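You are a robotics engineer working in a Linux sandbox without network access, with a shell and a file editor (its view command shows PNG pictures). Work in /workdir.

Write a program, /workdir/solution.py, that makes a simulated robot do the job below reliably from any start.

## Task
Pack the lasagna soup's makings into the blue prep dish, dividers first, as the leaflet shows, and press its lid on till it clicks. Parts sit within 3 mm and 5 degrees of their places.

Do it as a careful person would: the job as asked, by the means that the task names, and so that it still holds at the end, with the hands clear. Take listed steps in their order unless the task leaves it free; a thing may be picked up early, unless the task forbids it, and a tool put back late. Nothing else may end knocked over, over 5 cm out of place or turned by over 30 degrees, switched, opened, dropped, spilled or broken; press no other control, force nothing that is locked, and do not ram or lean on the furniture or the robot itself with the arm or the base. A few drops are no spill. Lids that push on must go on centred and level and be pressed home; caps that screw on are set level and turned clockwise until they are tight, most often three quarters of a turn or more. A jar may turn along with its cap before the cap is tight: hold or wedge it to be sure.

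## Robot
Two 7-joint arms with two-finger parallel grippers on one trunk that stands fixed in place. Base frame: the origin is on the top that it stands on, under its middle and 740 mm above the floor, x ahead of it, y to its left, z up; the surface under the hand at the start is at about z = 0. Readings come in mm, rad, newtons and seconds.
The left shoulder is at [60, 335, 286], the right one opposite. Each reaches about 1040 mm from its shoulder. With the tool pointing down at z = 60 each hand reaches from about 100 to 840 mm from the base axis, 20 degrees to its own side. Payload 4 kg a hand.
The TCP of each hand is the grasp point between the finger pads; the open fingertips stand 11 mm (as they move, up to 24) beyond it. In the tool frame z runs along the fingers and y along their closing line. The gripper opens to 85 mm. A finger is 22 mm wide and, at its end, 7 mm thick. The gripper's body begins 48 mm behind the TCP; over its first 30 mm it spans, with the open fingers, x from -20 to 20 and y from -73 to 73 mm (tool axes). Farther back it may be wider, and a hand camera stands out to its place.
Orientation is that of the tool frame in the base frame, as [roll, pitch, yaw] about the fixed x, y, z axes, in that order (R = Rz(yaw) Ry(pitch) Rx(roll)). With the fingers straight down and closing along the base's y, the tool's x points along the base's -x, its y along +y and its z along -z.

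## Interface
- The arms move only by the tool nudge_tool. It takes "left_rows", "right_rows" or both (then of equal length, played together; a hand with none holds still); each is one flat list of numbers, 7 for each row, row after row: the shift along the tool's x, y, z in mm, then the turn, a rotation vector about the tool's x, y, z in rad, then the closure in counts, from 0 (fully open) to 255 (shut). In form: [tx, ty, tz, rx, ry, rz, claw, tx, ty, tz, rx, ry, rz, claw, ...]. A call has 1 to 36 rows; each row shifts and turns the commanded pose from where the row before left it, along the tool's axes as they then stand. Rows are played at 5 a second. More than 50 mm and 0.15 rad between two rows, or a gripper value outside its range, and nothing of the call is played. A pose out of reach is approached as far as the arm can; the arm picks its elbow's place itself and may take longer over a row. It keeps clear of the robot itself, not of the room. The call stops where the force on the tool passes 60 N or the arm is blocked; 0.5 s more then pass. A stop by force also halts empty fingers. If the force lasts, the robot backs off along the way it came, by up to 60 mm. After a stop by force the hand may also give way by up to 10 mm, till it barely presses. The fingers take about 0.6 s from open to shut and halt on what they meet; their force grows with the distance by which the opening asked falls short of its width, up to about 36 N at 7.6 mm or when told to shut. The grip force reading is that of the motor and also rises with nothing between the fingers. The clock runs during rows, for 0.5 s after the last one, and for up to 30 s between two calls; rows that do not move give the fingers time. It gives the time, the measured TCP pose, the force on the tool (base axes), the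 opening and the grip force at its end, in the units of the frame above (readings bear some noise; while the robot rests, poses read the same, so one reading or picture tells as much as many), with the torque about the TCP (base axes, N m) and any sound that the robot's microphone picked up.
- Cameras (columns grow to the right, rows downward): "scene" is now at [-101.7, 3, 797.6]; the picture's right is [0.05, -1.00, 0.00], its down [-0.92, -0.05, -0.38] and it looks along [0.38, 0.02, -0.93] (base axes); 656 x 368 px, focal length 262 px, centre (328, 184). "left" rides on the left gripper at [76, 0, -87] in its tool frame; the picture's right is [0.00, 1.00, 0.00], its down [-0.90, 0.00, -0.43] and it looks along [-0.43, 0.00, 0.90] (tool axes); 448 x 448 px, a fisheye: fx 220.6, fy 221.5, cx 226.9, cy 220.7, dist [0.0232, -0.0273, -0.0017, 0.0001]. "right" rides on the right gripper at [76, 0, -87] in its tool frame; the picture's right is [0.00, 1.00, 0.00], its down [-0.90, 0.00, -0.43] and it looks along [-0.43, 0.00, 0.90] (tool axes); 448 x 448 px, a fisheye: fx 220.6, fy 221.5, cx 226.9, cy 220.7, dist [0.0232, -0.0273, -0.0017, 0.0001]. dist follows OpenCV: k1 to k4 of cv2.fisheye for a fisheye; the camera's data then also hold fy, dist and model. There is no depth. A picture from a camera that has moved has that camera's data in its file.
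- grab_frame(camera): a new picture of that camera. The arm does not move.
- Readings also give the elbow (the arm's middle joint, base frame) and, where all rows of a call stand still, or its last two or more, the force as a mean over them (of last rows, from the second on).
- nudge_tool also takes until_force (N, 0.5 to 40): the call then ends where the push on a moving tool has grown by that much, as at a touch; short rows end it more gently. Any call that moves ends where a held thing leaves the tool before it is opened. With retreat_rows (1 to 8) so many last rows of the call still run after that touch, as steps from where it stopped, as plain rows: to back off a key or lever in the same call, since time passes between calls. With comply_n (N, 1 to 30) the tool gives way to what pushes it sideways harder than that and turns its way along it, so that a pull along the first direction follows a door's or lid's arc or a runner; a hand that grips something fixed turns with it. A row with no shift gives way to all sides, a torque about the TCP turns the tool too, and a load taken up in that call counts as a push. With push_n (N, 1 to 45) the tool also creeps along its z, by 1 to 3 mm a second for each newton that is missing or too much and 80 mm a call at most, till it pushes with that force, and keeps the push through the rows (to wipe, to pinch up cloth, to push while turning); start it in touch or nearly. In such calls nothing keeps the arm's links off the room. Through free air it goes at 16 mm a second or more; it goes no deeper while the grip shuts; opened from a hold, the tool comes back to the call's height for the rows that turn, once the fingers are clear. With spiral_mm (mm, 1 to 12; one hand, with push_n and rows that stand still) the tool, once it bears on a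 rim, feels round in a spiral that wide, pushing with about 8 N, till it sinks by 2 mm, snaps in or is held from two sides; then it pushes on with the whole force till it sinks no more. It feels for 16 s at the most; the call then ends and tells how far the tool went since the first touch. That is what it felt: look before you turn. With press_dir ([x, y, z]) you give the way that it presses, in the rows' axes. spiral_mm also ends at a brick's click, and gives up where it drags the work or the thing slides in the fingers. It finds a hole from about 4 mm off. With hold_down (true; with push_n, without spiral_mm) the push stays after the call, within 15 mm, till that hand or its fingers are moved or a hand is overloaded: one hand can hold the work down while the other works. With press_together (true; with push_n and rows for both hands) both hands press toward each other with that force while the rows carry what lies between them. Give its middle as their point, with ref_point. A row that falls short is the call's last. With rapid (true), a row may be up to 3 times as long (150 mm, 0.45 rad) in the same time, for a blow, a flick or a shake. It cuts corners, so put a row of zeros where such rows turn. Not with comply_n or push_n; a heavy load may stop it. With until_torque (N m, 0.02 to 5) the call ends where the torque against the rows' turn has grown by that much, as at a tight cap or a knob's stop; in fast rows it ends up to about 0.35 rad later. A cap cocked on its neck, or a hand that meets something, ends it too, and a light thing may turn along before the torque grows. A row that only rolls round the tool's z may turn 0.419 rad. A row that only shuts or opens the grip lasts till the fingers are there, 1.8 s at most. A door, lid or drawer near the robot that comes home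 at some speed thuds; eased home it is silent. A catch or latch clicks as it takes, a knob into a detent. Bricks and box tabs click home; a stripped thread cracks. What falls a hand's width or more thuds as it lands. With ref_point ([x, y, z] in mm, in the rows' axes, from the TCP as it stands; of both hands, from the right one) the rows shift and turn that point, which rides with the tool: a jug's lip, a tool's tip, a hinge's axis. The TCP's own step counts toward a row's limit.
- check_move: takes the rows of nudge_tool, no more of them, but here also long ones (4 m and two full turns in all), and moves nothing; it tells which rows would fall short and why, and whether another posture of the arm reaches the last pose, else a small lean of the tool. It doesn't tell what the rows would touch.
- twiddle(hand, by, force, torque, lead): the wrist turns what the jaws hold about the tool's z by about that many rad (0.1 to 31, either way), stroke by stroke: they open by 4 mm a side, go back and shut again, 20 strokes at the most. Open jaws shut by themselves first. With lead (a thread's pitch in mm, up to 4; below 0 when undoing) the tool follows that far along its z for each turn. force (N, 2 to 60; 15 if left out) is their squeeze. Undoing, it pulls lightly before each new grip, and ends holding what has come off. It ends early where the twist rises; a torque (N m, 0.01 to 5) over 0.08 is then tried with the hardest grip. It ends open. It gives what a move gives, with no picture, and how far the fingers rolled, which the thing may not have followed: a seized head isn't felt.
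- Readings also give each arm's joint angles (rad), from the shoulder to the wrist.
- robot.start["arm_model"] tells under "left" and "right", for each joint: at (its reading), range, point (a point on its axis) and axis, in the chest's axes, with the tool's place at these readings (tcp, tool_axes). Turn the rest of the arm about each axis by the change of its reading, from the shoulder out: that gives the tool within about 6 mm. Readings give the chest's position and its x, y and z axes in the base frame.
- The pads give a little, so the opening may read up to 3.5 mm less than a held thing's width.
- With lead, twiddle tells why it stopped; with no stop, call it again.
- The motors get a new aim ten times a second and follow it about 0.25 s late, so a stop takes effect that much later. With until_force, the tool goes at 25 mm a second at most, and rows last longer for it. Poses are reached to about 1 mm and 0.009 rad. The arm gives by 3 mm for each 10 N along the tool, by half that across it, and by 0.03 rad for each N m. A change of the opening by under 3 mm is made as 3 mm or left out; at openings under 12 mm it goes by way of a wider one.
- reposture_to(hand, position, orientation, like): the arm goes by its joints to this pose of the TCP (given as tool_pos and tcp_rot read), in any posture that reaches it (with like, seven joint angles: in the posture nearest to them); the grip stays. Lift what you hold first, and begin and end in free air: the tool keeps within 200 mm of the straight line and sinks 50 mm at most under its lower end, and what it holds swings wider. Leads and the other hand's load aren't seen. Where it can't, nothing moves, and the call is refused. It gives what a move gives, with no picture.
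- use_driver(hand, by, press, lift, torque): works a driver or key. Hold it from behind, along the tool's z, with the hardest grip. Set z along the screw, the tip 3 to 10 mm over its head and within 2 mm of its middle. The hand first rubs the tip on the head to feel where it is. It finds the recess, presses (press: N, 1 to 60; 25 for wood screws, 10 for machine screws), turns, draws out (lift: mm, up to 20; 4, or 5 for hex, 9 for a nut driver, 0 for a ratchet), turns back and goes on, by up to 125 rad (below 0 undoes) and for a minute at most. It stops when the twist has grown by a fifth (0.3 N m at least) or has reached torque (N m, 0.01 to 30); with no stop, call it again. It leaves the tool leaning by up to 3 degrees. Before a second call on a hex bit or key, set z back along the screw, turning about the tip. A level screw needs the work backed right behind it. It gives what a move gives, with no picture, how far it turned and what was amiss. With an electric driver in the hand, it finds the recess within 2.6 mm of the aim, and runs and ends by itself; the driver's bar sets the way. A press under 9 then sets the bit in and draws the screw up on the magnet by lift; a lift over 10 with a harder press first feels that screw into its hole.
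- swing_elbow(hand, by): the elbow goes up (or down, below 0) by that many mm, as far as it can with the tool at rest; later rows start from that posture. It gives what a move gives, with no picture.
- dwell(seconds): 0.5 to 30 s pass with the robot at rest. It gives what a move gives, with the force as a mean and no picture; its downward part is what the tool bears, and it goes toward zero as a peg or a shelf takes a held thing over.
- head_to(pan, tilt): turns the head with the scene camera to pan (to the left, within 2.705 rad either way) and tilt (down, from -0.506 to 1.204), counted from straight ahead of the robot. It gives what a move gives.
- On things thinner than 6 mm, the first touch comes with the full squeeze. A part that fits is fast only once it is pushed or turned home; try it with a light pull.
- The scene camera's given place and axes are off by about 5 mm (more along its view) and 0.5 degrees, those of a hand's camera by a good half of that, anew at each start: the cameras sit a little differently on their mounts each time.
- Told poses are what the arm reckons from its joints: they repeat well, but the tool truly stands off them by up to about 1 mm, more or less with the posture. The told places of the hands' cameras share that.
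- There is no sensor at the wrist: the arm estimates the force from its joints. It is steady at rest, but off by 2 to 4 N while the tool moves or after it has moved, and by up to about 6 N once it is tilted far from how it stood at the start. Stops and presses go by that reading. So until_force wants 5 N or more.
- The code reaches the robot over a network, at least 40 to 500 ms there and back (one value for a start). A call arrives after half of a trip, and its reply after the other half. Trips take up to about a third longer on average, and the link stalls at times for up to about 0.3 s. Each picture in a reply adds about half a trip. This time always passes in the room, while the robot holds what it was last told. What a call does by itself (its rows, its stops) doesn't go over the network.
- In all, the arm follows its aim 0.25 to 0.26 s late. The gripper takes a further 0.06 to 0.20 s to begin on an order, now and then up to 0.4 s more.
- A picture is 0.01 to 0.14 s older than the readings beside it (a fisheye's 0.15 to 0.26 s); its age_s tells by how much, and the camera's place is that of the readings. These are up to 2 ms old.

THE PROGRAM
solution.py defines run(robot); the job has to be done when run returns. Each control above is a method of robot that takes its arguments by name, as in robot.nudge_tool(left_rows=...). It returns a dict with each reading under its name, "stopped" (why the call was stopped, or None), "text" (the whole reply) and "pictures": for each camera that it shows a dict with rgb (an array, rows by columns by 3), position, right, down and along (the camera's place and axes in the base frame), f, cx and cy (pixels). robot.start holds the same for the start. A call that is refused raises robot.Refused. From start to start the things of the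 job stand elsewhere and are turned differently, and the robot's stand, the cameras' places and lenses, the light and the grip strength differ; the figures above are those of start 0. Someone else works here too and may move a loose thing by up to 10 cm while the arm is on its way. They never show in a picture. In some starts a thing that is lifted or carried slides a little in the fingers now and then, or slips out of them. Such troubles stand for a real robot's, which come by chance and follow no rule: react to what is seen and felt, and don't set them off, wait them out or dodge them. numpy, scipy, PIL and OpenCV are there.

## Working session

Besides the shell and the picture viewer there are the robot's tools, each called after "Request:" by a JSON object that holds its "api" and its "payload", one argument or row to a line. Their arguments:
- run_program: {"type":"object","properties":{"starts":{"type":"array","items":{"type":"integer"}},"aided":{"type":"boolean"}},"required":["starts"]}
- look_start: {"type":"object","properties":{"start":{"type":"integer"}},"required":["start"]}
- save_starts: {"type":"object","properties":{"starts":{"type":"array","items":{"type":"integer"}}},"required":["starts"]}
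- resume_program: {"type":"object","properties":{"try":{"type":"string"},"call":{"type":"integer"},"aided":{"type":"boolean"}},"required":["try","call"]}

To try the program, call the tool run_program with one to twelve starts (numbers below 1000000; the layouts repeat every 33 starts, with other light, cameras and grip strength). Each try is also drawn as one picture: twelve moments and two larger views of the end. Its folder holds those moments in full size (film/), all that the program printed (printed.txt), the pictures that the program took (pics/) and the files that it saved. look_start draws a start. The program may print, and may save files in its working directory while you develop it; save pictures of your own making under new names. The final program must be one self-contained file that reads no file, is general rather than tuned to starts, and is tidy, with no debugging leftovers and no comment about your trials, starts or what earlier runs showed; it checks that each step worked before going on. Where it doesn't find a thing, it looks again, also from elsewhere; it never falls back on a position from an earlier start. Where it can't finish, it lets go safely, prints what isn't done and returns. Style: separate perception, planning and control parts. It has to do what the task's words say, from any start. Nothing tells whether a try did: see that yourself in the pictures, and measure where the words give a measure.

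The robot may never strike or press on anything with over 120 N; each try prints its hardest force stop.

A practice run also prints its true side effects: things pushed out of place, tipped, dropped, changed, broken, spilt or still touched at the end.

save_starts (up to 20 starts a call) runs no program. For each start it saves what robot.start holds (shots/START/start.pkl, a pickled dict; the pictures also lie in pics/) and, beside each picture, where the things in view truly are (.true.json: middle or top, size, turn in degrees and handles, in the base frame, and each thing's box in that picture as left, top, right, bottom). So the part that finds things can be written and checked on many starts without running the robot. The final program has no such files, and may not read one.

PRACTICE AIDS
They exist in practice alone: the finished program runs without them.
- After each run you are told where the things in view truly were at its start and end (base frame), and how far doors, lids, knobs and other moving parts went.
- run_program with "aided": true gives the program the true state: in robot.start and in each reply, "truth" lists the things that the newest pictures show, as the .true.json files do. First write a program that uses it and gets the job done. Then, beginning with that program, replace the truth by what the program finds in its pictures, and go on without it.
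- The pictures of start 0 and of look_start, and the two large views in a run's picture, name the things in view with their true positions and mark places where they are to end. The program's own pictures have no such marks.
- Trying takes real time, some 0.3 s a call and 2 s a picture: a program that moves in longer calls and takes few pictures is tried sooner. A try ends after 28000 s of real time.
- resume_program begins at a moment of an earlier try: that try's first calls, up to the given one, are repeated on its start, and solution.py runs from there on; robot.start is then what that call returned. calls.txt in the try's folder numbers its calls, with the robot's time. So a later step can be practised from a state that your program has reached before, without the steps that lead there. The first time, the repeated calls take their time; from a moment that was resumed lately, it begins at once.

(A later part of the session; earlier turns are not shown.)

```bash
cd /workdir; cat src/d_eyes.py src/e_arm.py
```

```text
# ======================================================================================================
# Perception: finding and measuring the things
# ======================================================================================================

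MOUNT = pose_of((76.3, 0, -87.3), -Y * 0.445) @ flat_pose(0, 0, 0, np.pi / 2)  # a hand's camera in the tool frame


def pad_outline(gap):
    """The edges of the finger pads that a hand's camera sees, in the tool frame."""
    side, tip = gap / 2, fingertip(gap)
    lines = np.array([((11, 1.2, -34), (11, 1.2, -3)), ((11, 7.5, -12), (11, 7.5, -34)), ((9, 0, 0), (-8, 0, 0)),
                      ((-11, 0, -4), (-11, 0, -33)), ((11, 6.5, -37.5), (11, 2.5, -37.5))]) + [0, side, tip]
    pieces = [resample(line, 1.0, False) for line in (*lines, *lines[:, ::-1] * [1, -1, 1])]
    return [Stroke(*map(np.vstack, zip(*pieces)), darkness, 0.12)]


def measure_mount(picture, gap):
    """Where a hand's camera really sits on its tool, going by the fingers in its picture."""
    view = View(picture, shifted(tool_pose((300, 0, 300)) @ MOUNT, 0))
    pads = inverse(MOUNT)

    def outline(_):
        return [replace(stroke, points=moved(pads, stroke.points), directions=stroke.directions @ pads[:3, :3].T)
                for stroke in pad_outline(gap)]
    fit = fit_outline([view], outline, view.pose, (2, 2, 3, 0.003, 0.003, 0.003), (14, 10, 6, 3, 2, 2))
    return MOUNT @ inverse(fit.pose) @ view.pose if fit.support > 0.4 else MOUNT


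LIKELY = {"leaflet": 0.5, "dish": 0.4, "holder": 0.62, "long": 0.45, "short": 0.5, "sausage": 0.5,
          "noodles": 0.5, "onion": 0.58, "spinach": 0.5, "lid": 0.4}  # the least score of a pattern that is there
SUPPORTED = 0.6  # the least share of an outline that lies on edges where the thing is there
GLIMPSED = 0.45  # the same in the dish's shade, behind the lid or in a hand
LID_EDGES = [block(229, 4, SKIRT, y=y) for y in (-82.5, 82.5)] + [block(4, 169, SKIRT, x=x) for x in (-112.5, 112.5)]


def around(pose, reach):
    return pose[:2, 3] + np.array([[-reach], [reach]])


def remoteness(pose):
    """How unlikely it is that a thing of the job stands so far out, where other furniture may begin."""
    return max(np.linalg.norm(pose[:2, 3] - TABLE.mean(0)) - 580, 0) / 500


def dip(profile, places, at):
    """How far a profile lies under its surroundings near a place."""
    lows = ndimage.uniform_filter1d(profile, 3)[np.abs(places - at) <= 3.5]
    sides = [np.median(profile[np.abs(places - at - way * 9) <= 4]) for way in (-1, 1)]
    return min(sides) - lows.min()


class Eyes:
    """Takes pictures and keeps the poses of the things up to date."""

    def __init__(self, body, kit, pictures):
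        self.body, self.kit = body, kit
        self.mounts = {hand: measure_mount(pictures[hand], body.gap(hand)) for hand in HANDS}
        self.first_views = [self.view(camera, pictures[camera]) for camera in ("scene", *HANDS)]

    def look(self, camera):
        return self.view(camera, self.body.picture(camera))

    def view(self, camera, picture):
        parts = list(TRUNK[:1] if camera == "scene" else TRUNK)
        for hand, arm in self.body.arms.items():
            tool, joints = self.body.tool(hand), arm.forward(self.body.posture(hand))[1][0]
            parts += [arm.pedestal, *(Rod(*link) for link in links(joints)[:2 if hand == camera else 3])]
            if hand == camera:
                parts += [solid.at(tool) for solid in gripper_solids(min(self.body.gap(hand), OPEN))]
            else:
                parts += [Rod(joints[6], moved(tool, -70 * Z), 50), Solid(box_points((-25, 105), (-70, 70), (-170, -20))).at(tool)]
        if camera == "scene":
            return View(picture, None, parts)
        return View(picture, self.body.tool(camera) @ self.mounts[camera], parts, self.body.tool(camera))

    def blockers(self, thing, load=None):
        """The bodies that may hide a thing. The leaflet is known only roughly, and its print looks like the things."""
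        kit, bodies = self.kit, []
        for near in kit.known([thing, kit.holder, kit.lid, load and load.part]):
            if near is kit.leaflet:
                bodies.append(Backdrop(Solid(moved(near.pose, near.corners[:, None] + circle(22, 0, 4)).reshape(-1, 3))))
            elif thing is not kit.dish if near.packed else near.shape != thing.shape:
                bodies += near.bodies()
        if load and load.part is not thing:
            held = self.body.tool(load.hand) @ inverse(load.grip)
            bodies += [solid.at(held) for solid in (LID_EDGES if load.part is kit.lid else load.part.solids)]
        return bodies

    def backdrops(self, part):
        """What a part may be mistaken for: its twin and the leaflet."""
        return [Backdrop(body) for near in self.kit.known([part]) if near.shape == part.shape for body in near.bodies()] \
            + [body for body in self.blockers(part) if isinstance(body, Backdrop)]

    def candidates(self, thing, view, area, load=None, height=None):
        """(score, pose) for the places in an area at which a thing seems to stand, the likeliest first."""
        step = 8 if thing is self.kit.leaflet else 4 if np.ptp(area, axis=0).max() > 400 else 2.5
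        period = FULL_TURN if thing.shape == "short" else HALF_TURN if thing is self.kit.dish else thing.period
        count = max(int(period * max(thing.size) / step / 3.2), 1)
        turns = [flat_pose(0, 0, thing.rest if height is None else height, period * k / count) for k in range(count)]
        return scan([view], PATTERNS[thing.shape], turns, area, step, [view.covered(self.blockers(thing, load), 0.0)])

    def fit(self, thing, view, guess, blockers=(), loose=4.0, float_by=1.5, outlines=OUTLINES):
        """The thing's outline, fitted level and at about the height of the guess."""
        turn = 3 * loose / max(thing.size) if thing.period else 0
        reach = np.clip(1.2 * view.pixels(loose), 3, 10)
        starts = [guess @ pose_of(X * along) for along in ((0, -5, 5) if thing.is_divider and loose > 3 else [0])]
        fits = [fit_outline([view], outlines[thing.shape], start, (loose, loose, 0.3 if thing.is_divider else float_by, 0, 0, turn),
                            (reach, reach * 0.7, 3, 2), blockers) for start in starts]
        fit = max(fits, key=lambda fit: fit.support)
        return replace(fit, pose=at_height(fit.pose, guess[2, 3])) if abs(fit.pose[2, 3] - guess[2, 3]) < 2.5 else fit

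    def search(self, things, views):
        """Look for things all over the table; tells whether all were found."""
        kit, found = self.kit, []
        for thing in things:
            taken = [twin.pose for twin in kit.twins(thing) if twin in found]
            options = [(score * (1 if view is views[0] else 0.9) - remoteness(pose), pose, view) for view in views
                       for score, pose in self.candidates(thing, view, TABLE)
                       if score > LIKELY[thing.shape] and all(apart(pose, place)[0] > 30 for place in taken)]
            if options:
                _, pose, view = max(options, key=lambda option: option[0])
                kit.note(thing, self.fit(thing, view, pose, (), 25.0, 0.02).pose if thing is kit.leaflet else pose)
                found.append(thing)
        return len(found) == len(things)

    def follow(self, thing, view, load=None):
        """Measure a thing anew, near where it was seen; tells whether it is there."""
        blockers, last = self.blockers(thing, load), thing.pose
        if thing is self.kit.dish:
            fits = [self.fit(thing, view, last, blockers)]
            if fits[0].support < 0.93:
                fits += [self.fit(thing, view, pose, blockers, 8)
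                         for score, pose in self.candidates(thing, view, around(last, 130), load)[:2] if score > 0.2]
            fits = sorted([fit for fit in fits if fit.seen > 0.15], key=lambda fit: -fit.support)
        else:
            poses = [pose for score, pose in self.candidates(thing, view, around(last, 130), load) if score > LIKELY[thing.shape]]
            fits = sorted([self.fit(thing, view, pose, blockers) for pose in poses], key=lambda fit: apart(fit.pose, last)[0])
        poses = [fit.pose for fit in fits if fit.support > (GLIMPSED if load and load.part is self.kit.lid else SUPPORTED)]
        if not poses:
            return False
        self.kit.note(thing, poses[0])
        for twin in self.kit.twins(thing):
            others = [pose for pose in (*poses, twin.pose, last) if pose is not None and apart(pose, thing.pose)[0] > 24]
            twin.pose = others[0] if others else None
        return True

    def orient(self, thing, view):
        """Settle which way round a thing stands, where that matters; tells whether the picture shows it."""
        if thing.period != FULL_TURN or thing.sided and thing is self.kit.dish:
            return True
        evidence = self.ribs(view, thing.pose) / 0.3 if thing is self.kit.dish else self.notch(view, thing.pose) / 0.12
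        if abs(evidence) > 1:
            thing.pose, thing.sided = thing.pose @ flat_pose(0, 0, 0, np.pi * (evidence < 0)), True
        return abs(evidence) > 1

    def measure(self, thing, view, guess):
        """The pose of a thing that is expected at `guess`, or None."""
        fit = self.fit(thing, view, guess, self.blockers(thing), 3.0)
        return fit.pose if fit.support > SUPPORTED else None

    def measure_in_dish(self, part, view):
        """The pose of a part that lies flat at or near its place, or None."""
        goal, blockers = self.kit.goal(part), self.blockers(part)
        starts = [] if part.is_divider else [
            pose for score, pose in self.candidates(part, view, around(goal, 45), height=goal[2, 3])[:2] if score > 0.25]
        fits = [self.fit(part, view, start, blockers, 3.0, 0.02, IN_DISH_OUTLINES) for start in (goal, *starts)]
        fit = max(fits, key=lambda fit: fit.support + 0.05 * (fit is fits[0]))
        bias = self.kit.dish.pose[:3, 0] * IN_DISH_BIAS.get(part.shape, 0.0)
        return shifted(fit.pose, -bias) if fit.support > GLIMPSED and fit.seen > 0.15 else None

    def loose_candidates(self, part, views, area, step, attitudes, lifts):
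        """(score, pose) for a part in each of the attitudes, with its lowest point at one of the lifts; the likeliest first."""
        hidden = [view.covered(self.backdrops(part), 0.0) for view in views]
        count, options = int(FULL_TURN * max(part.size) / step / 3.2), []
        for attitude in attitudes:
            attitude = attitude @ inverse(part.middle)
            attitude = shifted(attitude, -Z * moved(attitude, part.corners)[:, 2].min())
            turns = [flat_pose(0, 0, lift, FULL_TURN * k / count) for lift in lifts for k in range(count)]
            options += [(score, pose @ attitude) for score, pose in scan(views, loose_pattern(part, attitude), turns, area, step, hidden)]
        return sorted(options, key=lambda option: -option[0])

    def suspects(self, part, view):
        """Places on the table at which a part may be, the likeliest first."""
        options = [(score / LIKELY[part.shape], pose) for score, pose in self.candidates(part, view, TABLE)] \
            + [(score / 0.35, pose @ part.middle) for score, pose in
               self.loose_candidates(part, [view], TABLE, 6, ATTITUDES[part.shape][:3], [6.0])]
        return [at_height(pose, 0) for score, pose in sorted(options, key=lambda option: remoteness(option[1]) - option[0]) if score > 0.8]

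    def locate(self, part, views, spot):
        """(merit, pose) for a part that lies near a spot, any way up and on anything, going by views from several sides; or None."""
        area, kit = around(spot, 50), self.kit
        guesses = [pose for score, pose in self.loose_candidates(part, views, area, 4, ATTITUDES[part.shape], LIFTS)[:8] if score > 0.15] \
            + [pose for view in views for score, pose in self.candidates(part, view, area)[:1] if score > LIKELY[part.shape]] \
            + [kit.goal(part)] * bool(apart(kit.goal(part), spot)[0] < 100)
        fits = [self.fit_freely(part, views, guess) for guess in guesses]
        if part.period == ROUND and fits:  # its pattern tells little about the way that it points
            middle = np.median([(fit.pose @ part.middle)[:3, 3] for fit in fits], 0)
            fits += [self.fit_freely(part, views, pose_of(middle, Z * yaw) @ attitude @ inverse(part.middle))
                     for attitude in attitudes([0], (0.7, 1.46, 2.3)) for yaw in np.arange(10) * FULL_TURN / 10]
        options = [(fit.support * min(fit.seen + 0.5, 1), fit.pose) for fit in fits if kit.overlap(part, fit.pose) < 8]
        merit, pose = max(options, key=lambda option: option[0], default=(0.0, None))
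        if merit < GLIMPSED:
            return None
        return merit, self.notch_side(part, views, pose) if part.is_divider else part.righted(pose)

    def fit_freely(self, part, views, guess):
        holder = self.kit.holder.bodies() if self.kit.holder.pose is not None else []
        turn = np.array([0.0 if part.shape == "sausage" else 0.3, 0.2, 0.15 if part.period else 0.0])
        return fit_outline(views, LOOSE_OUTLINES[part.shape], guess, (6, 6, 6, *turn), (10, 8, 6, 4, 3, 2, 2),
                           self.blockers(part) + self.backdrops(part) + holder, part.middle[:3, 3])

    def notch_side(self, divider, views, pose):
        """Of the four ways round for a divider's outline, the one that has its notch where the pictures show it."""
        along, heights, cue = (CROSSING, (32, 37, 42), whiteness) if divider.shape == "long" else (0.0, (6, 11, 16), warmth)
        points = box_points((along - 9, along, along + 9), [0], heights)

        def evidence(way):
            shown = np.array([cue(sample(view.rgb, view.project(moved(way, points)))).reshape(3, -1).mean(1) for view in views])
            return (np.minimum(shown[:, 0], shown[:, 2]) - shown[:, 1]).mean() + 6 * way[2, 2]
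        return max((divider.spun(pose, np.pi * axis) for axis in (0 * X, X, Y, Z)), key=evidence)

    def measure_grip(self, part, view, grip):
        """The tool's pose in the frame of the part that it holds, or None. The part may have slid between the pads."""
        guess, pivot, knob = view.tool @ inverse(grip), grip[:3, 3], part is self.kit.lid
        backdrops = self.backdrops(part)

        def fit(start, spread, reaches):
            return fit_outline([view], OUTLINES[part.shape], start, spread, reaches, backdrops, pivot)
        best = fit(guess, (2, 0.7, 0.1, 0, 0, 0.03 if knob else 0.005), (6, 4, 2, 2))
        if best.support < 0.93 and not part.is_divider:
            starts = [guess @ pose_of(pivot - Z * drop, (0, pitch, yaw)) @ pose_of(-pivot) for drop in (0, 4)
                      for pitch in (0, -0.08, 0.08, -0.2, 0.2) for yaw in ((0, -0.06, 0.06) if knob else [0])]
            slid = max((fit(start, (2, 0.7, 3, 0.02 * knob, 0.08, 0.05 if knob else 0.005), (8, 5, 3, 2, 2)) for start in starts),
                       key=lambda fit: fit.support)
            best = slid if slid.support > best.support + 0.1 else best
        return inverse(best.pose) @ view.tool if best.support > GLIMPSED else None

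    def ribs(self, view, pose):
        """How much more the side walls' ribs show at +x than at -x of the dish."""
        places, evidence = np.arange(-50, 50.1, 0.5), np.zeros(2)
        for side in (-1, 1):
            points = moved(pose, box_points(places, [side * 71.5], np.linspace(18, 44, 7))).reshape(len(places), -1, 3)
            seen = view.sees(points.reshape(-1, 3), self.blockers(self.kit.dish)).reshape(len(places), -1)
            light = brightness(sample(view.rgb, view.project(points)))
            detail = np.abs(np.median(ndimage.gaussian_filter1d(light, 2.5, axis=0, order=2), axis=1))
            spots = [np.abs(places - way * CROSSING) < 8 for way in (1, -1)]
            if all(seen[spot].mean() > 0.8 for spot in spots):
                evidence += [detail[spot].mean() for spot in spots]
        return np.log((evidence[0] + 1e-4) / (evidence[1] + 1e-4))

    def notch(self, view, pose):
        """How much more a notch shows at +x than at -x of a divider's top."""
        places = np.arange(-50, 50.1, 0.5)
        points = moved(pose, box_points(places, (-0.7, 0, 0.7), [48]))
        profile = brightness(sample(view.rgb, view.project(points))).reshape(-1, 3).mean(1)
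        return dip(profile, places, CROSSING) - dip(profile, places, -CROSSING)

# ======================================================================================================
# Planning: the arms' kinematics
# ======================================================================================================

HANDS = ("left", "right")
TOOL_DOWN = np.diag([-1.0, 1.0, -1.0, 1.0])
WRIST = 309.5  # from the TCP back to the wrist's middle
OPEN = 85.0
TRUNK = [Rod((0, 0, 0), (5, 0, 130), 52), Rod((-10, 0, 130), (-105, 0, 760), 35), Rod((-115, -40, 805), (-115, 40, 805), 60)]


def other(hand):
    return HANDS[hand == "left"]


def tool_pose(position, yaw=0.0, pitch=0.0, roll=0.0):
    """The tool pointing down and closing across `yaw`, its camera towards -x; it leans to -x by pitch, -y by roll."""
    return pose_of(position, Z * yaw) @ pose_of(rotvec=X * roll) @ pose_of(rotvec=-Y * pitch) @ TOOL_DOWN


def turns(axis, angles):
    """Rotation matrices about one axis, for many angles."""
    cross = np.cross(np.eye(3), axis)
    return np.eye(3) + np.sin(angles)[:, None, None] * cross + (1 - np.cos(angles))[:, None, None] * (cross @ cross)


class Arm:
    """Forward and inverse kinematics of one arm, for many postures at a time."""

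    def __init__(self, model, chest):
        self.at, self.limits = np.array(model["at"]), np.array(model["range"])
        self.points = moved(chest, model["point"])
        self.axes = unit(np.array(model["axis"]) @ chest[:3, :3].T)
        self.tool = chest @ pose_of(model["tcp"], rotvec_of(np.array(model["tool_axes"]).T))
        self.shoulder = self.points[1]
        self.pedestal = Rod(self.points[0] * [1, 1, 0], self.shoulder, 52)

    def forward(self, postures):
        """The tool's poses, and each joint's point and axis."""
        postures = np.atleast_2d(postures)
        turn, shift = np.tile(np.eye(3), (len(postures), 1, 1)), np.zeros((len(postures), 3))
        points, axes = [], []
        for point, axis, angles in zip(self.points, self.axes, (postures - self.at).T):
            points.append(turn @ point + shift)
            axes.append(turn @ axis)
            turn = turn @ turns(axis, angles)
            shift = points[-1] - turn @ point
        tools = np.tile(np.eye(4), (len(postures), 1, 1))
        tools[:, :3, :3], tools[:, :3, 3] = turn @ self.tool[:3, :3], turn @ self.tool[:3, 3] + shift
        return tools, np.stack(points, 1), np.stack(axes, 1)

    def refine(self, postures, targets, rounds=8):
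        """Move the postures to the target poses, leaving the upper arm's twist as it is. Tells which arrived."""
        postures = np.array(postures, float)
        for _ in range(rounds):
            tools, points, axes = self.forward(postures)
            twist = Rotation.from_matrix(targets[:, :3, :3] @ tools[:, :3, :3].transpose(0, 2, 1)).as_rotvec()
            miss = np.hstack([(targets - tools)[:, :3, 3] / 300, twist])
            jac = np.concatenate([np.cross(axes, tools[:, None, :3, 3] - points) / 300, axes], 2)
            jac[:, 2] = 0
            step = (jac @ np.linalg.solve(jac.transpose(0, 2, 1) @ jac + 1e-4 * np.eye(6), miss[..., None]))[..., 0]
            postures += step / np.maximum(np.abs(step).max(1, keepdims=True) / 0.6, 1)
        return postures, np.linalg.norm(miss, axis=1) < 3e-3

    def solve(self, targets, twists):
        """Postures with the elbow up, for target poses and twists of the upper arm. Tells which are usable."""
        postures = np.tile([0.0, 0.6, 0.0, 1.5, 0.0, 1.04, 0.0], (len(targets), 1))
        postures[:, 2] = twists
        _, points, _ = self.forward(postures)
        have, want = points[:, 5] - self.shoulder, targets[:, :3, 3] - WRIST * targets[:, :3, 2] - self.shoulder
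        postures[:, 0] = wrap(np.arctan2(want[:, 1], want[:, 0]) - np.arctan2(have[:, 1], have[:, 0])) * self.axes[0, 2]
        tools, _, axes = self.forward(postures)
        now, then = tools[:, :3, 1], targets[:, :3, 1]
        postures[:, 6] = np.arctan2((np.cross(now, then) * axes[:, 6]).sum(1), (now * then).sum(1))
        postures, arrived = self.refine(postures, targets, 12)
        postures = wrap(postures)
        return postures, arrived & (self.play(postures) > 0)

    def play(self, postures):
        """How far the postures stay from the nearest end of a joint."""
        return np.minimum(postures - self.limits[:, 0], self.limits[:, 1] - postures).min(-1)


def fingertip(gap):
    """How far the fingertips stand beyond the TCP at an opening."""
    return np.sqrt(57.5 ** 2 - (gap / 2 - 5.5) ** 2) - 33


def hand_balls(gap):
    """Balls (x, y, z, radius) in the tool frame that cover the gripper and its camera."""
    side, tip = gap / 2, fingertip(gap)
    half = [(x, side + 4.5, tip - 5, 6) for x in (-5, 5)] \
        + [(x, side + 6.5, tip - back, 7.5) for x in (-4, 4) for back in (16, 29)] \
        + [(0, side + 12, tip - 56, 20), (0, 50, -62, 24), (55, 26, -152, 27)]
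    middle = [(0, 0, -72, 38), (0, 0, -115, 46), (80, 0, -100, 26), (52, 0, -120, 22), (-38, 0, -100, 24)]
    return np.vstack([half, np.array(half) * [1, -1, 1, 1], middle])


def links(joints):
    """The upper arm, the forearm and the wrist as (from, to, radius), given the joints' points."""
    return [(joints[..., a, :], joints[..., b, :], radius) for a, b, radius in ((1, 3, 58), (3, 5, 52), (5, 6, 48))]


def gripper_solids(gap):
    """The parts of the gripper that its own camera sees, in the tool frame."""
    side, tip = gap / 2, fingertip(gap)
    pad = np.vstack([box_points((-11, 11), (side, side + 7), (tip - 38, tip)), box_points((-9, 9), [side + 13], (tip - 38, tip - 9))])
    inner = np.vstack([box_points((-18, 18), (side + 3, side + 16), [tip - 40]), box_points((-19, 19), (5, 20), [-85])])
    outer = np.vstack([box_points((-14, 14), (side + 8, side + 33), [tip - 43]), box_points((-19, 19), (20, 72), [-85])])
    return [Solid(points * [1, way, 1]) for points in (pad, inner, outer) for way in (1, -1)] \
        + [Solid(box_points((-30, 30), (-40, 40), (-130, -59.5)))]
```

```bash
cd /workdir; cat src/f_plan.py src/g_control.py
```

```text
# ======================================================================================================
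# Planning: grips, postures and routes
# ======================================================================================================

CARRY = 135.0  # the TCP's height between things
PARKED = np.array([0.2, -0.2, 0.0, 0.65, 0.0, 1.3])  # the hand stands high over its own side
TWISTS = np.array([0.0, -0.35, 0.35, -0.8, 0.8, -1.2, 1.2])
SLOPE_DRIFT = 18.0  # per rad of slope, how far the underside of a thing moves on as it comes to lie flat
HANDOVER_OPENING = 44.0
PAD_GIVE = 1.0  # how far a dragged part stays behind the pads
PITCHES = (0.0, -0.15, 0.15, -0.3, 0.3, -0.45, 0.45, -0.6, 0.6)


@dataclass(frozen=True)
class Handling:
    """How a shape is taken: always across its y, from above."""
    width: float  # between the pads
    opening: float  # on the way down to it
    squeeze: float  # the opening asked while it is held
    tips: float  # the fingertips' height over its underside
    offsets: tuple = (0.0,)  # where along its x it may be taken
    lowest_tips: float = 0.0  # in the dish the fingertips must stay this high, for want of room beside it
    pitches: tuple = PITCHES  # how far the tool may lean along it
    slope: float = 0.0  # it is let go with one end lower by this angle


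HANDLING = {
    "long": Handling(4, 30, 0, 26, (0, -25, 50, -50)),
    "short": Handling(4, 30, 0, 28, (30, -30, 42, -42)),
    "sausage": Handling(25, 39, 21, 17.3, lowest_tips=RIM + 1, pitches=(0.0,), slope=0.1),
    "noodles": Handling(50, 68, 44, 16, (0, -20, 20), lowest_tips=RIM - 4.5),
    "onion": Handling(54.5, 72, 50, 32),
    "spinach": Handling(54.5, 72, 50, 32),
    "lid": Handling(KNOB, 56, 0, LID_TOP + 3)}


@dataclass(frozen=True)
class Clasp:
    """A way to take a thing that lies anyhow: towards its middle, from the sides that rolls, spins and pitches give."""
    width: float
    opening: float
    squeeze: float
    depths: tuple  # how far the fingertips go beyond its middle
    offsets: tuple = (0.0,)
    rolls: tuple = (0.0,)
    pitches: tuple = (0.0, -0.3, 0.3, -0.6, 0.6)
    spins: tuple = (0.0, np.pi)

    @property
    def balls(self):
        """The hand's balls, and a row of them between the pads, where nothing else may be."""
        across = np.arange(-self.opening / 2, self.opening / 2, 4)
        return np.vstack([hand_balls(self.opening), [(0, y, fingertip(self.opening) - 3, 1.5) for y in across]])


def divider_clasps(offsets):
    return [Clasp(4, 30, 0, (-3,), offsets, (0, np.pi)),
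            *(Clasp(48, opening, 43, (8, 4.5, 1.4), (40, -40, 15, -15, 60, -60), (-np.pi / 2, np.pi / 2), (0,)) for opening in (64, 55))]


ALL_ROUND = tuple(np.arange(8) * np.pi / 4)
ANY_PITCH = tuple(np.arange(-3, 3.1, 0.3))
TUB_CLASPS = [Clasp(53.5, opening, 47.5, (6, -6), pitches=ANY_PITCH, spins=ALL_ROUND) for opening in (72, 60)] \
    + [Clasp(42, opening, 36, (-6, -14), rolls=(np.pi / 2,), pitches=ANY_PITCH) for opening in (58, 47)]
CLASPS = {
    "long": divider_clasps((0, -25, 50, -50)),
    "short": divider_clasps((30, -30, 42, -42)),
    "sausage": [Clasp(28, opening, 23.5, (6, 2, -2), (0, -18, 18, -34, 34), (0, -0.35, 0.35, -0.7, 0.7)) for opening in (46, 35)],
    "noodles": [clasp for more in (18, 6) for clasp in (
        Clasp(50, 50 + more, 44, (2, -6), (0, -22, 22, -42, 42)),
        Clasp(26, 26 + more, 20, (-6, -14), (0, -22, 22, -42, 42), (-np.pi / 2, np.pi / 2)))],
    "onion": TUB_CLASPS,
    "spinach": TUB_CLASPS,
    "lid": [Clasp(KNOB, 56, 0, (0,), pitches=(0, -0.25, 0.25), spins=ALL_ROUND)]}


@dataclass
class Plan:
    """One way to take a part for the dish."""
    hand: str
    grip: np.ndarray  # the tool's pose in the part's frame
    source: np.ndarray  # the part's pose, turned as the grip needs it
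    posture: np.ndarray  # the arm's, over it at carrying height
    opening: float


def lean_of(tool):
    """The angle between the tool's z and straight down."""
    return np.arccos(np.clip(-tool[..., 2, 2], -1, 1))


def overhead(tools):
    """Tool poses raised to carrying height."""
    return np.array([at_height(tool, max(tool[2, 3], CARRY)) for tool in tools])


def backed_off(tools, by):
    return np.asarray(tools) @ pose_of(-Z * by)


def places_for(part):
    """A part's pose in the dish, in each of the ways round that serve."""
    return [part.place @ flat_pose(0, 0, 0, turn) for turn in np.arange(0, 6, part.period or HALF_TURN)]


def grips_for(part):
    """Tool poses in the part's frame, and how awkward each is."""
    handling, grips, costs = HANDLING[part.shape], [], []
    flips = (0.0, np.pi) if part.period == FULL_TURN else (0.0,)
    for offset, pitch, flip in itertools.product(handling.offsets, handling.pitches, flips):
        tips = handling.tips + (11 * abs(np.sin(pitch)) if part.shape == "lid" else 0)
        grips.append(tool_pose((offset, 0, tips), flip, pitch) @ pose_of(-Z * fingertip(handling.width)))
        costs.append(abs(offset) / 60 + 6 * abs(pitch) + (0.4 if pitch else 0))
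    return np.array(grips), np.array(costs)


def loose_grips(part, clasp):
    """Tool poses in the frame of a part that lies anyhow, which come from above, and how awkward each is."""
    grips, costs, lowest = [], [], moved(part.pose, part.corners)[:, 2].min()
    tips = box_points((-11, 11), np.array([-1, 1]) * (clasp.width / 2 + 7), [fingertip(clasp.width)])
    for depth, offset, roll, pitch, spin in itertools.product(clasp.depths, clasp.offsets, clasp.rolls, clasp.pitches, clasp.spins):
        grip = part.middle @ pose_of(rotvec=X * roll) @ tool_pose((offset, 0, 0), spin, pitch) @ pose_of(Z * (depth - tips[0, 2]))
        if lean_of(part.pose @ grip) < 1.05 and moved(part.pose @ grip, tips)[:, 2].min() > lowest:
            grips.append(grip)
            costs.append(2 * lean_of(part.pose @ grip) + 2.5 * max(lean_of(grip) - 0.6, 0)
                         + clasp.depths.index(depth) + 0.3 * clasp.offsets.index(offset)
                         + sum(np.allclose(grip, tried) for tried in part.tried_grips))
    return np.array(grips).reshape(-1, 4, 4), np.array(costs)


def release_pose(part, goal, grip):
    """Where the tool lets a part go: with the part on its place, or as near over it as the fingers get."""
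    handling = HANDLING[part.shape]
    tool = goal @ pose_of(-X * SLOPE_DRIFT * handling.slope, -Y * handling.slope) @ grip
    lean = abs(tool[2, 0])
    lowest_tips = DIVIDER_TOP - 4 if part.period == ROUND and lean > 0.1 else handling.lowest_tips
    tips = (tool @ [0, 0, fingertip(handling.width), 1])[2] - 11 * lean
    return shifted(tool, Z * max(lowest_tips - tips, 0))


def ready_pose(part, target, grip):
    """The tool straight over `target`, with the part just clear of the dish's rim."""
    underside = moved(target @ inverse(grip), part.solids[0].points)[:, 2].min()
    return shifted(target, Z * (RIM + 7 - underside))


def threading(part, target, grip):
    """Tool poses that lead a divider into its grooves: one corner dips in, feels for its wall, and the other follows."""
    goal, way = target @ inverse(grip), np.sign(grip[0, 3]) or 1.0
    hinge, tilt = pose_of((way * part.size[0] / 2, 0, 11)), way * 16 / part.size[0]
    steps = ((-2.5, RIM + 4, tilt), (-2.5, RIM - 11, tilt), (2.5, RIM - 11, tilt), (1.2, RIM - 15, 0), (0.8, FLOOR - 2, 0))
    return [goal @ pose_of((way * along, 0, height - FLOOR)) @ hinge @ pose_of(rotvec=Y * pitch) @ inverse(hinge) @ grip
            for along, height, pitch in steps]


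def dragging(part, target, by_wall):
    """Where, in the target's frame, pads that press on a part have to go in turn to drag it to the target.

    They end a little too far, for they give. A sausage is kept sliding to and fro along itself, lest it roll.
    With `by_wall`, the part is first squared up against the wall that stands that far along y.
    """
    here = (inverse(target) @ part.pose @ part.middle)[:2, 3]
    path = [here]
    for y in (by_wall, 0.0) if by_wall else [0.0]:
        count = int(np.ceil(abs(y - here[1]) / 2.5))
        if part.shape != "sausage":
            path += [np.array([0, y])] * bool(y)
        elif abs(y - here[1]) > 1.2:
            path += [np.array([6 * (-1) ** k, here[1] + (y - here[1]) * min((k + 0.5) / count, 1)]) for k in range(count + 1)]
        here = path[-1]
    return [*path, np.clip(-here, -PAD_GIVE, PAD_GIVE)]


def wall_beside(part, place):
    """How far along its y a part has to go from its place to bear on the nearest wall or divider."""
    sides = np.sign(place[1, 3]) * np.array([2 + part.size[1] / 2 - 1.5, 75 - part.size[1] / 2 + 1.5]) - place[1, 3]
    return min(sides, key=abs) * place[1, 1]


def load_balls(part, grip):
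    """Balls in the tool frame along the edges of a held part."""
    length, width, height = part.size
    xs, ys = (np.linspace(-side / 2, side / 2, int(side // 40) + 2) for side in (length, width))
    points = moved(inverse(grip), box_points(xs, ys, (4, height - 4)))
    return np.column_stack([points, np.full(len(points), 4.0)])


class Planner:
    """Finds postures and routes that keep clear of the robot, the table and all that is known to stand on it."""

    def __init__(self, arms, kit, posture_of):
        self.arms, self.kit, self.posture_of = arms, kit, posture_of

    def parked(self, hand):
        return np.append(PARKED, np.clip(self.posture_of(hand)[6], -2.6, 2.6))

    def clearance(self, hand, postures, balls, idle=None, ignore=()):
        """For each posture, the room left around the arm and `balls`; `idle` is the other arm's posture."""
        arm = self.arms[hand]
        tools, joints, _ = arm.forward(postures)
        spots = [(a + s * (b - a), r) for a, b, r in links(joints) for s in (0.25, 0.5, 0.75, 1.0)]
        centres = np.concatenate([np.stack([c for c, _ in spots], 1),
                                  balls[:, :3] @ tools[:, :3, :3].transpose(0, 2, 1) + tools[:, None, :3, 3]], 1)
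        radii = np.concatenate([[r for _, r in spots], balls[:, 3]])
        room = centres[..., 2] + 4

        idle_tool, idle_joints, _ = self.arms[other(hand)].forward(self.posture_of(other(hand)) if idle is None else idle)
        rods = [Rod(*link) for link in links(idle_joints[0])] + [Rod(idle_joints[0, 6], idle_tool[0, :3, 3], 100)]
        for rod in (*rods, self.arms[other(hand)].pedestal, *TRUNK):
            room = np.minimum(room, rod.gaps(centres) - 6)
        room[:, 4:] = np.minimum(room[:, 4:], arm.pedestal.gaps(centres[:, 4:]) - 6)

        for thing in self.kit.known(ignore):
            near = np.linalg.norm(centres - thing.pose[:3, 3], axis=-1) < np.linalg.norm(thing.size) + 130
            for body in thing.bodies():
                room[near] = np.minimum(room[near], body.gaps(centres[near]) - (12 if thing is self.kit.leaflet else 0))
        if self.kit.leaflet.pose is not None:  # a wall may stand right behind it
            room[:, 3:] = np.minimum(room[:, 3:], 115 - moved(inverse(self.kit.leaflet.pose), centres[:, 3:])[..., 1])
        return (room - radii).min(1)

    def postures_for(self, hand, highs, lows, balls, ignore=()):
        """Postures at the high poses (poses by twists) from which the tool can go straight to the low ones, and their costs."""
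        arm, count = self.arms[hand], len(lows)
        highs, lows = np.repeat(highs, len(TWISTS), 0), np.repeat(lows, len(TWISTS), 0)
        high, usable = arm.solve(highs, np.tile(TWISTS, count))
        costs = np.full(len(lows), np.inf)
        if usable.any():
            low, arrived = arm.refine(high[usable], lows[usable])
            room, play = np.inf, np.inf
            for postures in (high[usable], (high[usable] + low) / 2, (high[usable] + 4 * low) / 5, low):
                room = np.minimum(room, self.clearance(hand, postures, balls, self.parked(other(hand)), ignore))
                play = np.minimum(play, np.minimum(arm.play(postures), postures[:, 3] - 0.2))
            cost = 0.6 * np.abs(low[:, 2]) + 8 * np.maximum(0.22 - play, 0) + 0.1 * np.maximum(20 - room, 0)
            costs[usable] = np.where(arrived & (room > -1) & (play > 0.05), cost, np.inf)
        return high.reshape(count, -1, 7), costs.reshape(count, -1)

    def effort(self, hand, postures):
        """The cost of bringing an arm to postures, and the other one out of its way."""
        return 0.15 * (np.abs(postures - self.posture_of(hand)).max(-1)
                       + np.abs(self.parked(other(hand)) - self.posture_of(other(hand))).max())

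    def stands(self, highs, lows, costs, hands, balls, ignore):
        """(hand, index of the pose, posture) to bring a hand to one of the high poses, the best first."""
        options = []
        for hand in hands if len(lows) else ():
            postures, cost = self.postures_for(hand, highs, lows, balls, ignore)
            cost = cost + self.effort(hand, postures) + np.reshape(costs, (-1, 1))
            options += [(cost[i, k] + 0.5 * rank, hand, i, postures[i, k]) for i in range(len(lows))
                        for rank, k in enumerate(np.argsort(cost[i])[:3]) if np.isfinite(cost[i, k])]
        return [option for _, *option in sorted(options, key=lambda option: option[0])]

    def plans(self, part):
        """Ways to take a part that lies well, with which it can be brought to its place; the best first."""
        handling, (grips, awkward) = HANDLING[part.shape], grips_for(part)
        opening = handling.opening if self.kit.in_dish(part) is None else handling.width + 8
        sources = [part.pose @ flat_pose(0, 0, 0, a) for a in np.arange(0, 6, part.period or np.pi / 6)]
        picks = np.array([source @ grip for grip in grips for source in sources])
        puts = np.array([release_pose(part, self.kit.dish.pose @ place, grip) for grip in grips for place in places_for(part)])
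        options = []
        for hand in HANDS:
            first, first_cost = self.postures_for(hand, overhead(picks), picks, hand_balls(opening), [part])
            last, last_cost = self.postures_for(hand, overhead(puts), puts, hand_balls(handling.width + 4), [part, *self.kit.filled_dish()])
            first, last = (q.reshape(len(grips), -1, 7) for q in (first, last))
            costs = awkward[:, None, None] + last_cost.reshape(len(grips), 1, -1) \
                + (first_cost.reshape(len(grips), -1) + self.effort(hand, first))[:, :, None] \
                + 0.15 * np.abs(first[:, :, None] - last[:, None]).max(-1)
            for g, s in itertools.product(range(len(grips)), range(len(sources))):
                table = costs[g, s * len(TWISTS):(s + 1) * len(TWISTS)].min(1)
                options.append((table.min(), Plan(hand, grips[g], sources[s], first[g, s * len(TWISTS) + table.argmin()], opening)))
        return [plan for cost, plan in sorted(options, key=lambda option: option[0]) if np.isfinite(cost)]

    def free_spots(self, part, near):
        """Places on the table, among the things of the job, that have room for a part; the best first."""
        firsts = [thing for thing in self.kit.things if thing.first_pose is not None]
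        among = ConvexHull([thing.first_pose[:2, 3] for thing in firsts]).equations
        spots = box_points(np.arange(200, 620, 30), np.arange(-420, 421, 30), [5])
        bodies = [block(*thing.size).at(thing.pose) for thing in self.kit.known([part])] \
            + [block(190, 180, 12).at(thing.first_pose) for thing in firsts if thing.shape == "sausage"]
        room = np.min([body.gaps(spots) for body in bodies], 0)
        costs = 3 * np.maximum(max(part.size) / 2 + 45 - room, 0) + 0.3 * np.linalg.norm(spots[:, :2] - near, axis=1) \
            + 0.3 * np.abs(np.linalg.norm(spots, axis=1) - 430) + np.maximum(spots[:, :2] @ among[:, :2].T + among[:, 2], 0).max(1)
        return spots[np.argsort(costs), :2]

    def resting_poses(self, part, grip, gap, near):
        """Poses in which to set a held part down on a free spot, as upright as the tool can lean."""
        attitude = pose_of(rotvec=unit(np.cross(Z, grip[:3, 2])) * max(lean_of(grip) - 0.85, 0)) @ inverse(part.middle)
        balls = hand_balls(gap)
        lowest = min(moved(attitude, part.corners)[:, 2].min(), (moved(attitude @ grip, balls[:, :3])[:, 2] - balls[:, 3]).min())
        return np.array([flat_pose(*spot, -lowest, yaw) @ attitude for spot in self.free_spots(part, near)[:12:3] for yaw in ALL_ROUND])

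    def roomier(self, part):
        """A flat pose to which a part can be dragged straight, and in which a hand gets to it; else one in the freest direction."""
        bodies = [body for thing in self.kit.known([part]) for body in thing.bodies()]
        skin = moved(part.pose, np.vstack([part.corners * [share, 1, 1] for share in np.linspace(0.1, 1, 10)]))
        here = flat_pose(*(part.pose @ part.middle)[:2, 3], 0, yaw_of(self.kit.dish.pose if part.period == ROUND else part.pose))

        def crowding(shift, margin=2.0):
            return sum(np.maximum(margin - body.gaps(skin + shift), 0).sum() for body in bodies)
        ways, most, freest = circle(1, 0, 16) @ here[:3, :3].T, 1.1 * crowding(0) + 3, here
        for distance in range(8, 170, 8):
            ways = sorted([way for way in ways if crowding(distance * way) < most], key=lambda way: crowding(distance * way, 40))
            for clasp in CLASPS[part.shape] if ways else ():
                grips, costs = loose_grips(part, clasp)
                picks = part.pose @ grips[np.argsort(lean_of(part.pose @ grips) + 0.01 * costs)[:24]]
                picks = np.reshape([shifted(pick, distance * way) for way in ways for pick in picks], (-1, 4, 4))
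                for _, index, _ in self.stands(backed_off(picks, 110), picks, 0.0, HANDS, clasp.balls + [0, 0, 0, 4 * (self.kit.in_dish(part) is None)], [part]):
                    return shifted(here, (distance + 4 * (part.attempts % 3)) * ways[index * len(ways) // len(picks)])
                freest = shifted(here, distance * ways[0] / 2)
        return freest

    def meetings(self, part, giver, held):
        """(the part's pose, the other hand's grip, both postures) to hand a divider over in the air, the best first."""
        taker, inwards = other(giver), -np.sign(self.arms[giver].shoulder[1])
        giving, taking = hand_balls(OPEN), hand_balls(HANDOVER_OPENING)
        spot = [*self.free_spots(part, (400, 0))[0], 210]
        poses = np.array([pose_of(spot, turn) @ inverse(part.middle) for turn in Rotation.random(600, random_state=0).as_rotvec()])
        options = []
        for grip in grips_for(part)[0]:
            between = np.linalg.norm(moved(held, giving[:, :3])[:, None] - moved(grip, taking[:, :3]), axis=2)
            room = (between - giving[:, 3:] - taking[:, 3]).min()
            gives, takes = (poses @ held)[:, :3, 2], (poses @ grip)[:, :3, 2]
            some = poses[(gives[:, 2] < 0.1) & (takes[:, 2] < 0.1) & (gives[:, 1] * inwards > 0.3) & (takes[:, 1] * inwards < -0.3)]
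            if room > 0 and lean_of(grip) < 0.01 and len(some):
                first, first_cost = self.postures_for(giver, backed_off(some @ held, 60), some @ held, giving, [part])
                last, last_cost = self.postures_for(taker, backed_off(some @ grip, 110), some @ grip, taking, [part])
                options += [(a.min() + b.min() - 0.1 * min(room, 25), pose, grip, p[a.argmin()], q[b.argmin()])
                            for pose, p, a, q, b in zip(some, first, first_cost, last, last_cost)]
        return [option for cost, *option in sorted(options, key=lambda option: option[0]) if np.isfinite(cost)]

    def routes(self, hand, goal, balls, ignore=()):
        """Yield lists of postures that lead the arm to `goal` with room to spare, the shortest first."""
        arm, start = self.arms[hand], self.posture_of(hand)
        needed = min(15.0, self.clearance(hand, np.array([start, goal]), balls, ignore=ignore).min() - 2)
        lifts = [np.array([0, -up, 0, fold, 0, up - fold, 0]) for up, fold in
                 ((0.12, 0), (0.25, 0), (0.3, 0.25), (0.45, 0), (0.5, 0.4), (0.7, 0.3), (0.35, -0.35), (0.6, -0.6))]
        ways = [[], [np.append(start[:6], goal[6])], [np.append(goal[:6], start[6])]]
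        for lift in lifts:
            ways += [[(start + goal) / 2 + lift], [start + lift], [goal + lift], [start + lift, goal + lift]]
        ways = [np.array([start, *way, goal]) for way in ways]
        for way in sorted(ways, key=lambda way: np.abs(np.diff(way, axis=0)).max(1).sum() + 0.3 * len(way)):
            path = np.vstack([np.linspace(a, b, int(np.abs(b - a).max() / 0.04) + 2) for a, b in zip(way, way[1:])])
            if arm.play(way[1:]).min() > 0.03 and self.clearance(hand, path, balls, ignore=ignore).min() >= needed:
                yield [stop for a, b in zip(way, way[1:]) for stop in self.legs(arm, a, b)]

    def legs(self, arm, start, end):
        """Split a joint move into legs on which the tool strays little from the straight line."""
        tcp = arm.forward(np.linspace(start, end, 12))[0][:, :3, 3]
        if segment_gaps(tcp, tcp, tcp[0], tcp[-1]).max() < 130 and tcp[:, 2].min() > min(tcp[0, 2], tcp[-1, 2]) - 30:
            return [end]
        return self.legs(arm, start, (start + end) / 2) + self.legs(arm, (start + end) / 2, end)

# ======================================================================================================
# Control
# ======================================================================================================

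TOUCH, FIRM = 10.0, 16.0  # newtons


class Setback(Exception):
    """A step did not work out, but another try may."""


class Moved(Setback):
    """A thing is not where it was seen."""


class Unfinished(Exception):
    """The job cannot go on."""


class Body:
    """Drives the robot and keeps its latest readings."""

    def __init__(self, robot):
        self.robot, self.readings, self.heard = robot, robot.start, ""
        chest = pose_of(robot.start["chest position"], rotvec_of(np.array(robot.start["chest axes"]).T))
        self.arms = {hand: Arm(robot.start["arm_model"][hand], chest) for hand in HANDS}
        self.aim = {hand: self.tool(hand) for hand in HANDS}
        self.opening = {hand: min(self.gap(hand), OPEN) for hand in HANDS}

    def tool(self, hand):
        turn = Rotation.from_euler("xyz", self.readings[f"{hand}_tcp_rot"]).as_rotvec()
        return pose_of(self.readings[f"{hand}_tool_pos"], turn)

    def posture(self, hand):
        return np.array(self.readings[f"{hand}_joint angles"])

    def gap(self, hand):
        return self.readings[f"{hand}_finger_gap"]

    def picture(self, camera):
        return self.robot.grab_frame(camera=camera)["pictures"][camera]

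    def note(self, readings):
        """Keep a call's readings; tells whether the call ran to its end."""
        self.readings = readings
        self.heard += str(readings.get("heard") or "")
        return not readings["stopped"] and not any("out of reach" in key for key in readings)

    def snapped(self):
        """Whether something was heard to snap home, and not to pop out after that."""
        return self.heard.rfind("snap") > self.heard.rfind("pop")

    def turn_head(self, pan, tilt):
        self.note(self.robot.head_to(pan=pan, tilt=tilt))

    def rows(self, hand, target, step):
        """Rows along the straight line from the commanded pose to the target, and one to come to rest."""
        start, claw = self.aim[hand], 255 - 3 * self.opening[hand]
        shift, turn = (target - start)[:3, 3], rotvec_of(inverse(start) @ target)
        count = int(np.clip(np.ceil(max(np.linalg.norm(shift) / step, np.linalg.norm(turn) / 0.1)), 1, 35))
        rows = [[*(start[:3, :3] @ rotation(turn * k / count)).T @ shift / count, *turn / count, claw]
                for k in range(count)] + [[0, 0, 0, 0, 0, 0, claw]]
        return {f"{hand}_rows": [float(value) for row in rows for value in row]}

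    def still(self, hand, count):
        return {f"{hand}_rows": [0, 0, 0, 0, 0, 0, float(255 - 3 * self.opening[hand])] * count}

    def can_reach(self, hand, target):
        return not any("fall short" in key for key in self.robot.check_move(**self.rows(hand, target, 10)))

    def line(self, hand, target, step=20.0, **options):
        """Move the tool straight to a pose; tells whether it got there."""
        done = self.note(self.robot.nudge_tool(**self.rows(hand, target, step), **options))
        distance, angle = apart(self.tool(hand), target)
        pressed = np.linalg.norm(self.readings[f"{hand}_contact_force"]) > 6
        self.aim[hand] = target if done and (pressed or distance < 1.6 and angle < 0.015) else self.tool(hand)
        return done

    def feel(self, hand, target, force=TOUCH):
        """Move towards a pose till something is touched. The force is only estimated, so a touch has to repeat."""
        last = None
        for _ in range(5):
            if self.line(hand, target, 5.0, until_force=force):
                return True
            if last is not None and apart(self.tool(hand), last)[0] < 2:
                break
            last = self.tool(hand)
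        return False

    def press(self, hand, force):
        """Bear straight down with a force for a while, then ease off, though not so far that the hand pulls."""
        down = (self.aim[hand][:3, :3].T @ -Z).tolist()
        for push, count in ((force, 12), (FIRM, 5)):
            self.note(self.robot.nudge_tool(**self.still(hand, count), push_n=push, press_dir=down))
        self.aim[hand] = self.tool(hand)

    def rise(self, hand, height):
        if self.aim[hand][2, 3] < height - 1:
            self.line(hand, at_height(self.aim[hand], height), 14.0)

    def grip(self, hand, opening):
        if opening != self.opening[hand]:
            self.opening[hand] = opening
            self.note(self.robot.nudge_tool(**self.still(hand, 2)))

    def swing(self, hand, posture):
        """Go to a posture by the joints; False where the robot refuses."""
        pose = self.arms[hand].forward(posture)[0][0]
        try:
            done = self.note(self.robot.reposture_to(
                hand=hand, position=pose[:3, 3].tolist(), like=posture.tolist(),
                orientation=Rotation.from_matrix(pose[:3, :3]).as_euler("xyz").tolist()))
        except self.robot.Refused:
            return False
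        self.aim[hand] = pose if done else self.tool(hand)
        if not done:
            raise Setback(f"the {hand} arm was stopped on its way")
        return True

    def settle(self):
        self.note(self.robot.dwell(seconds=0.5))
```

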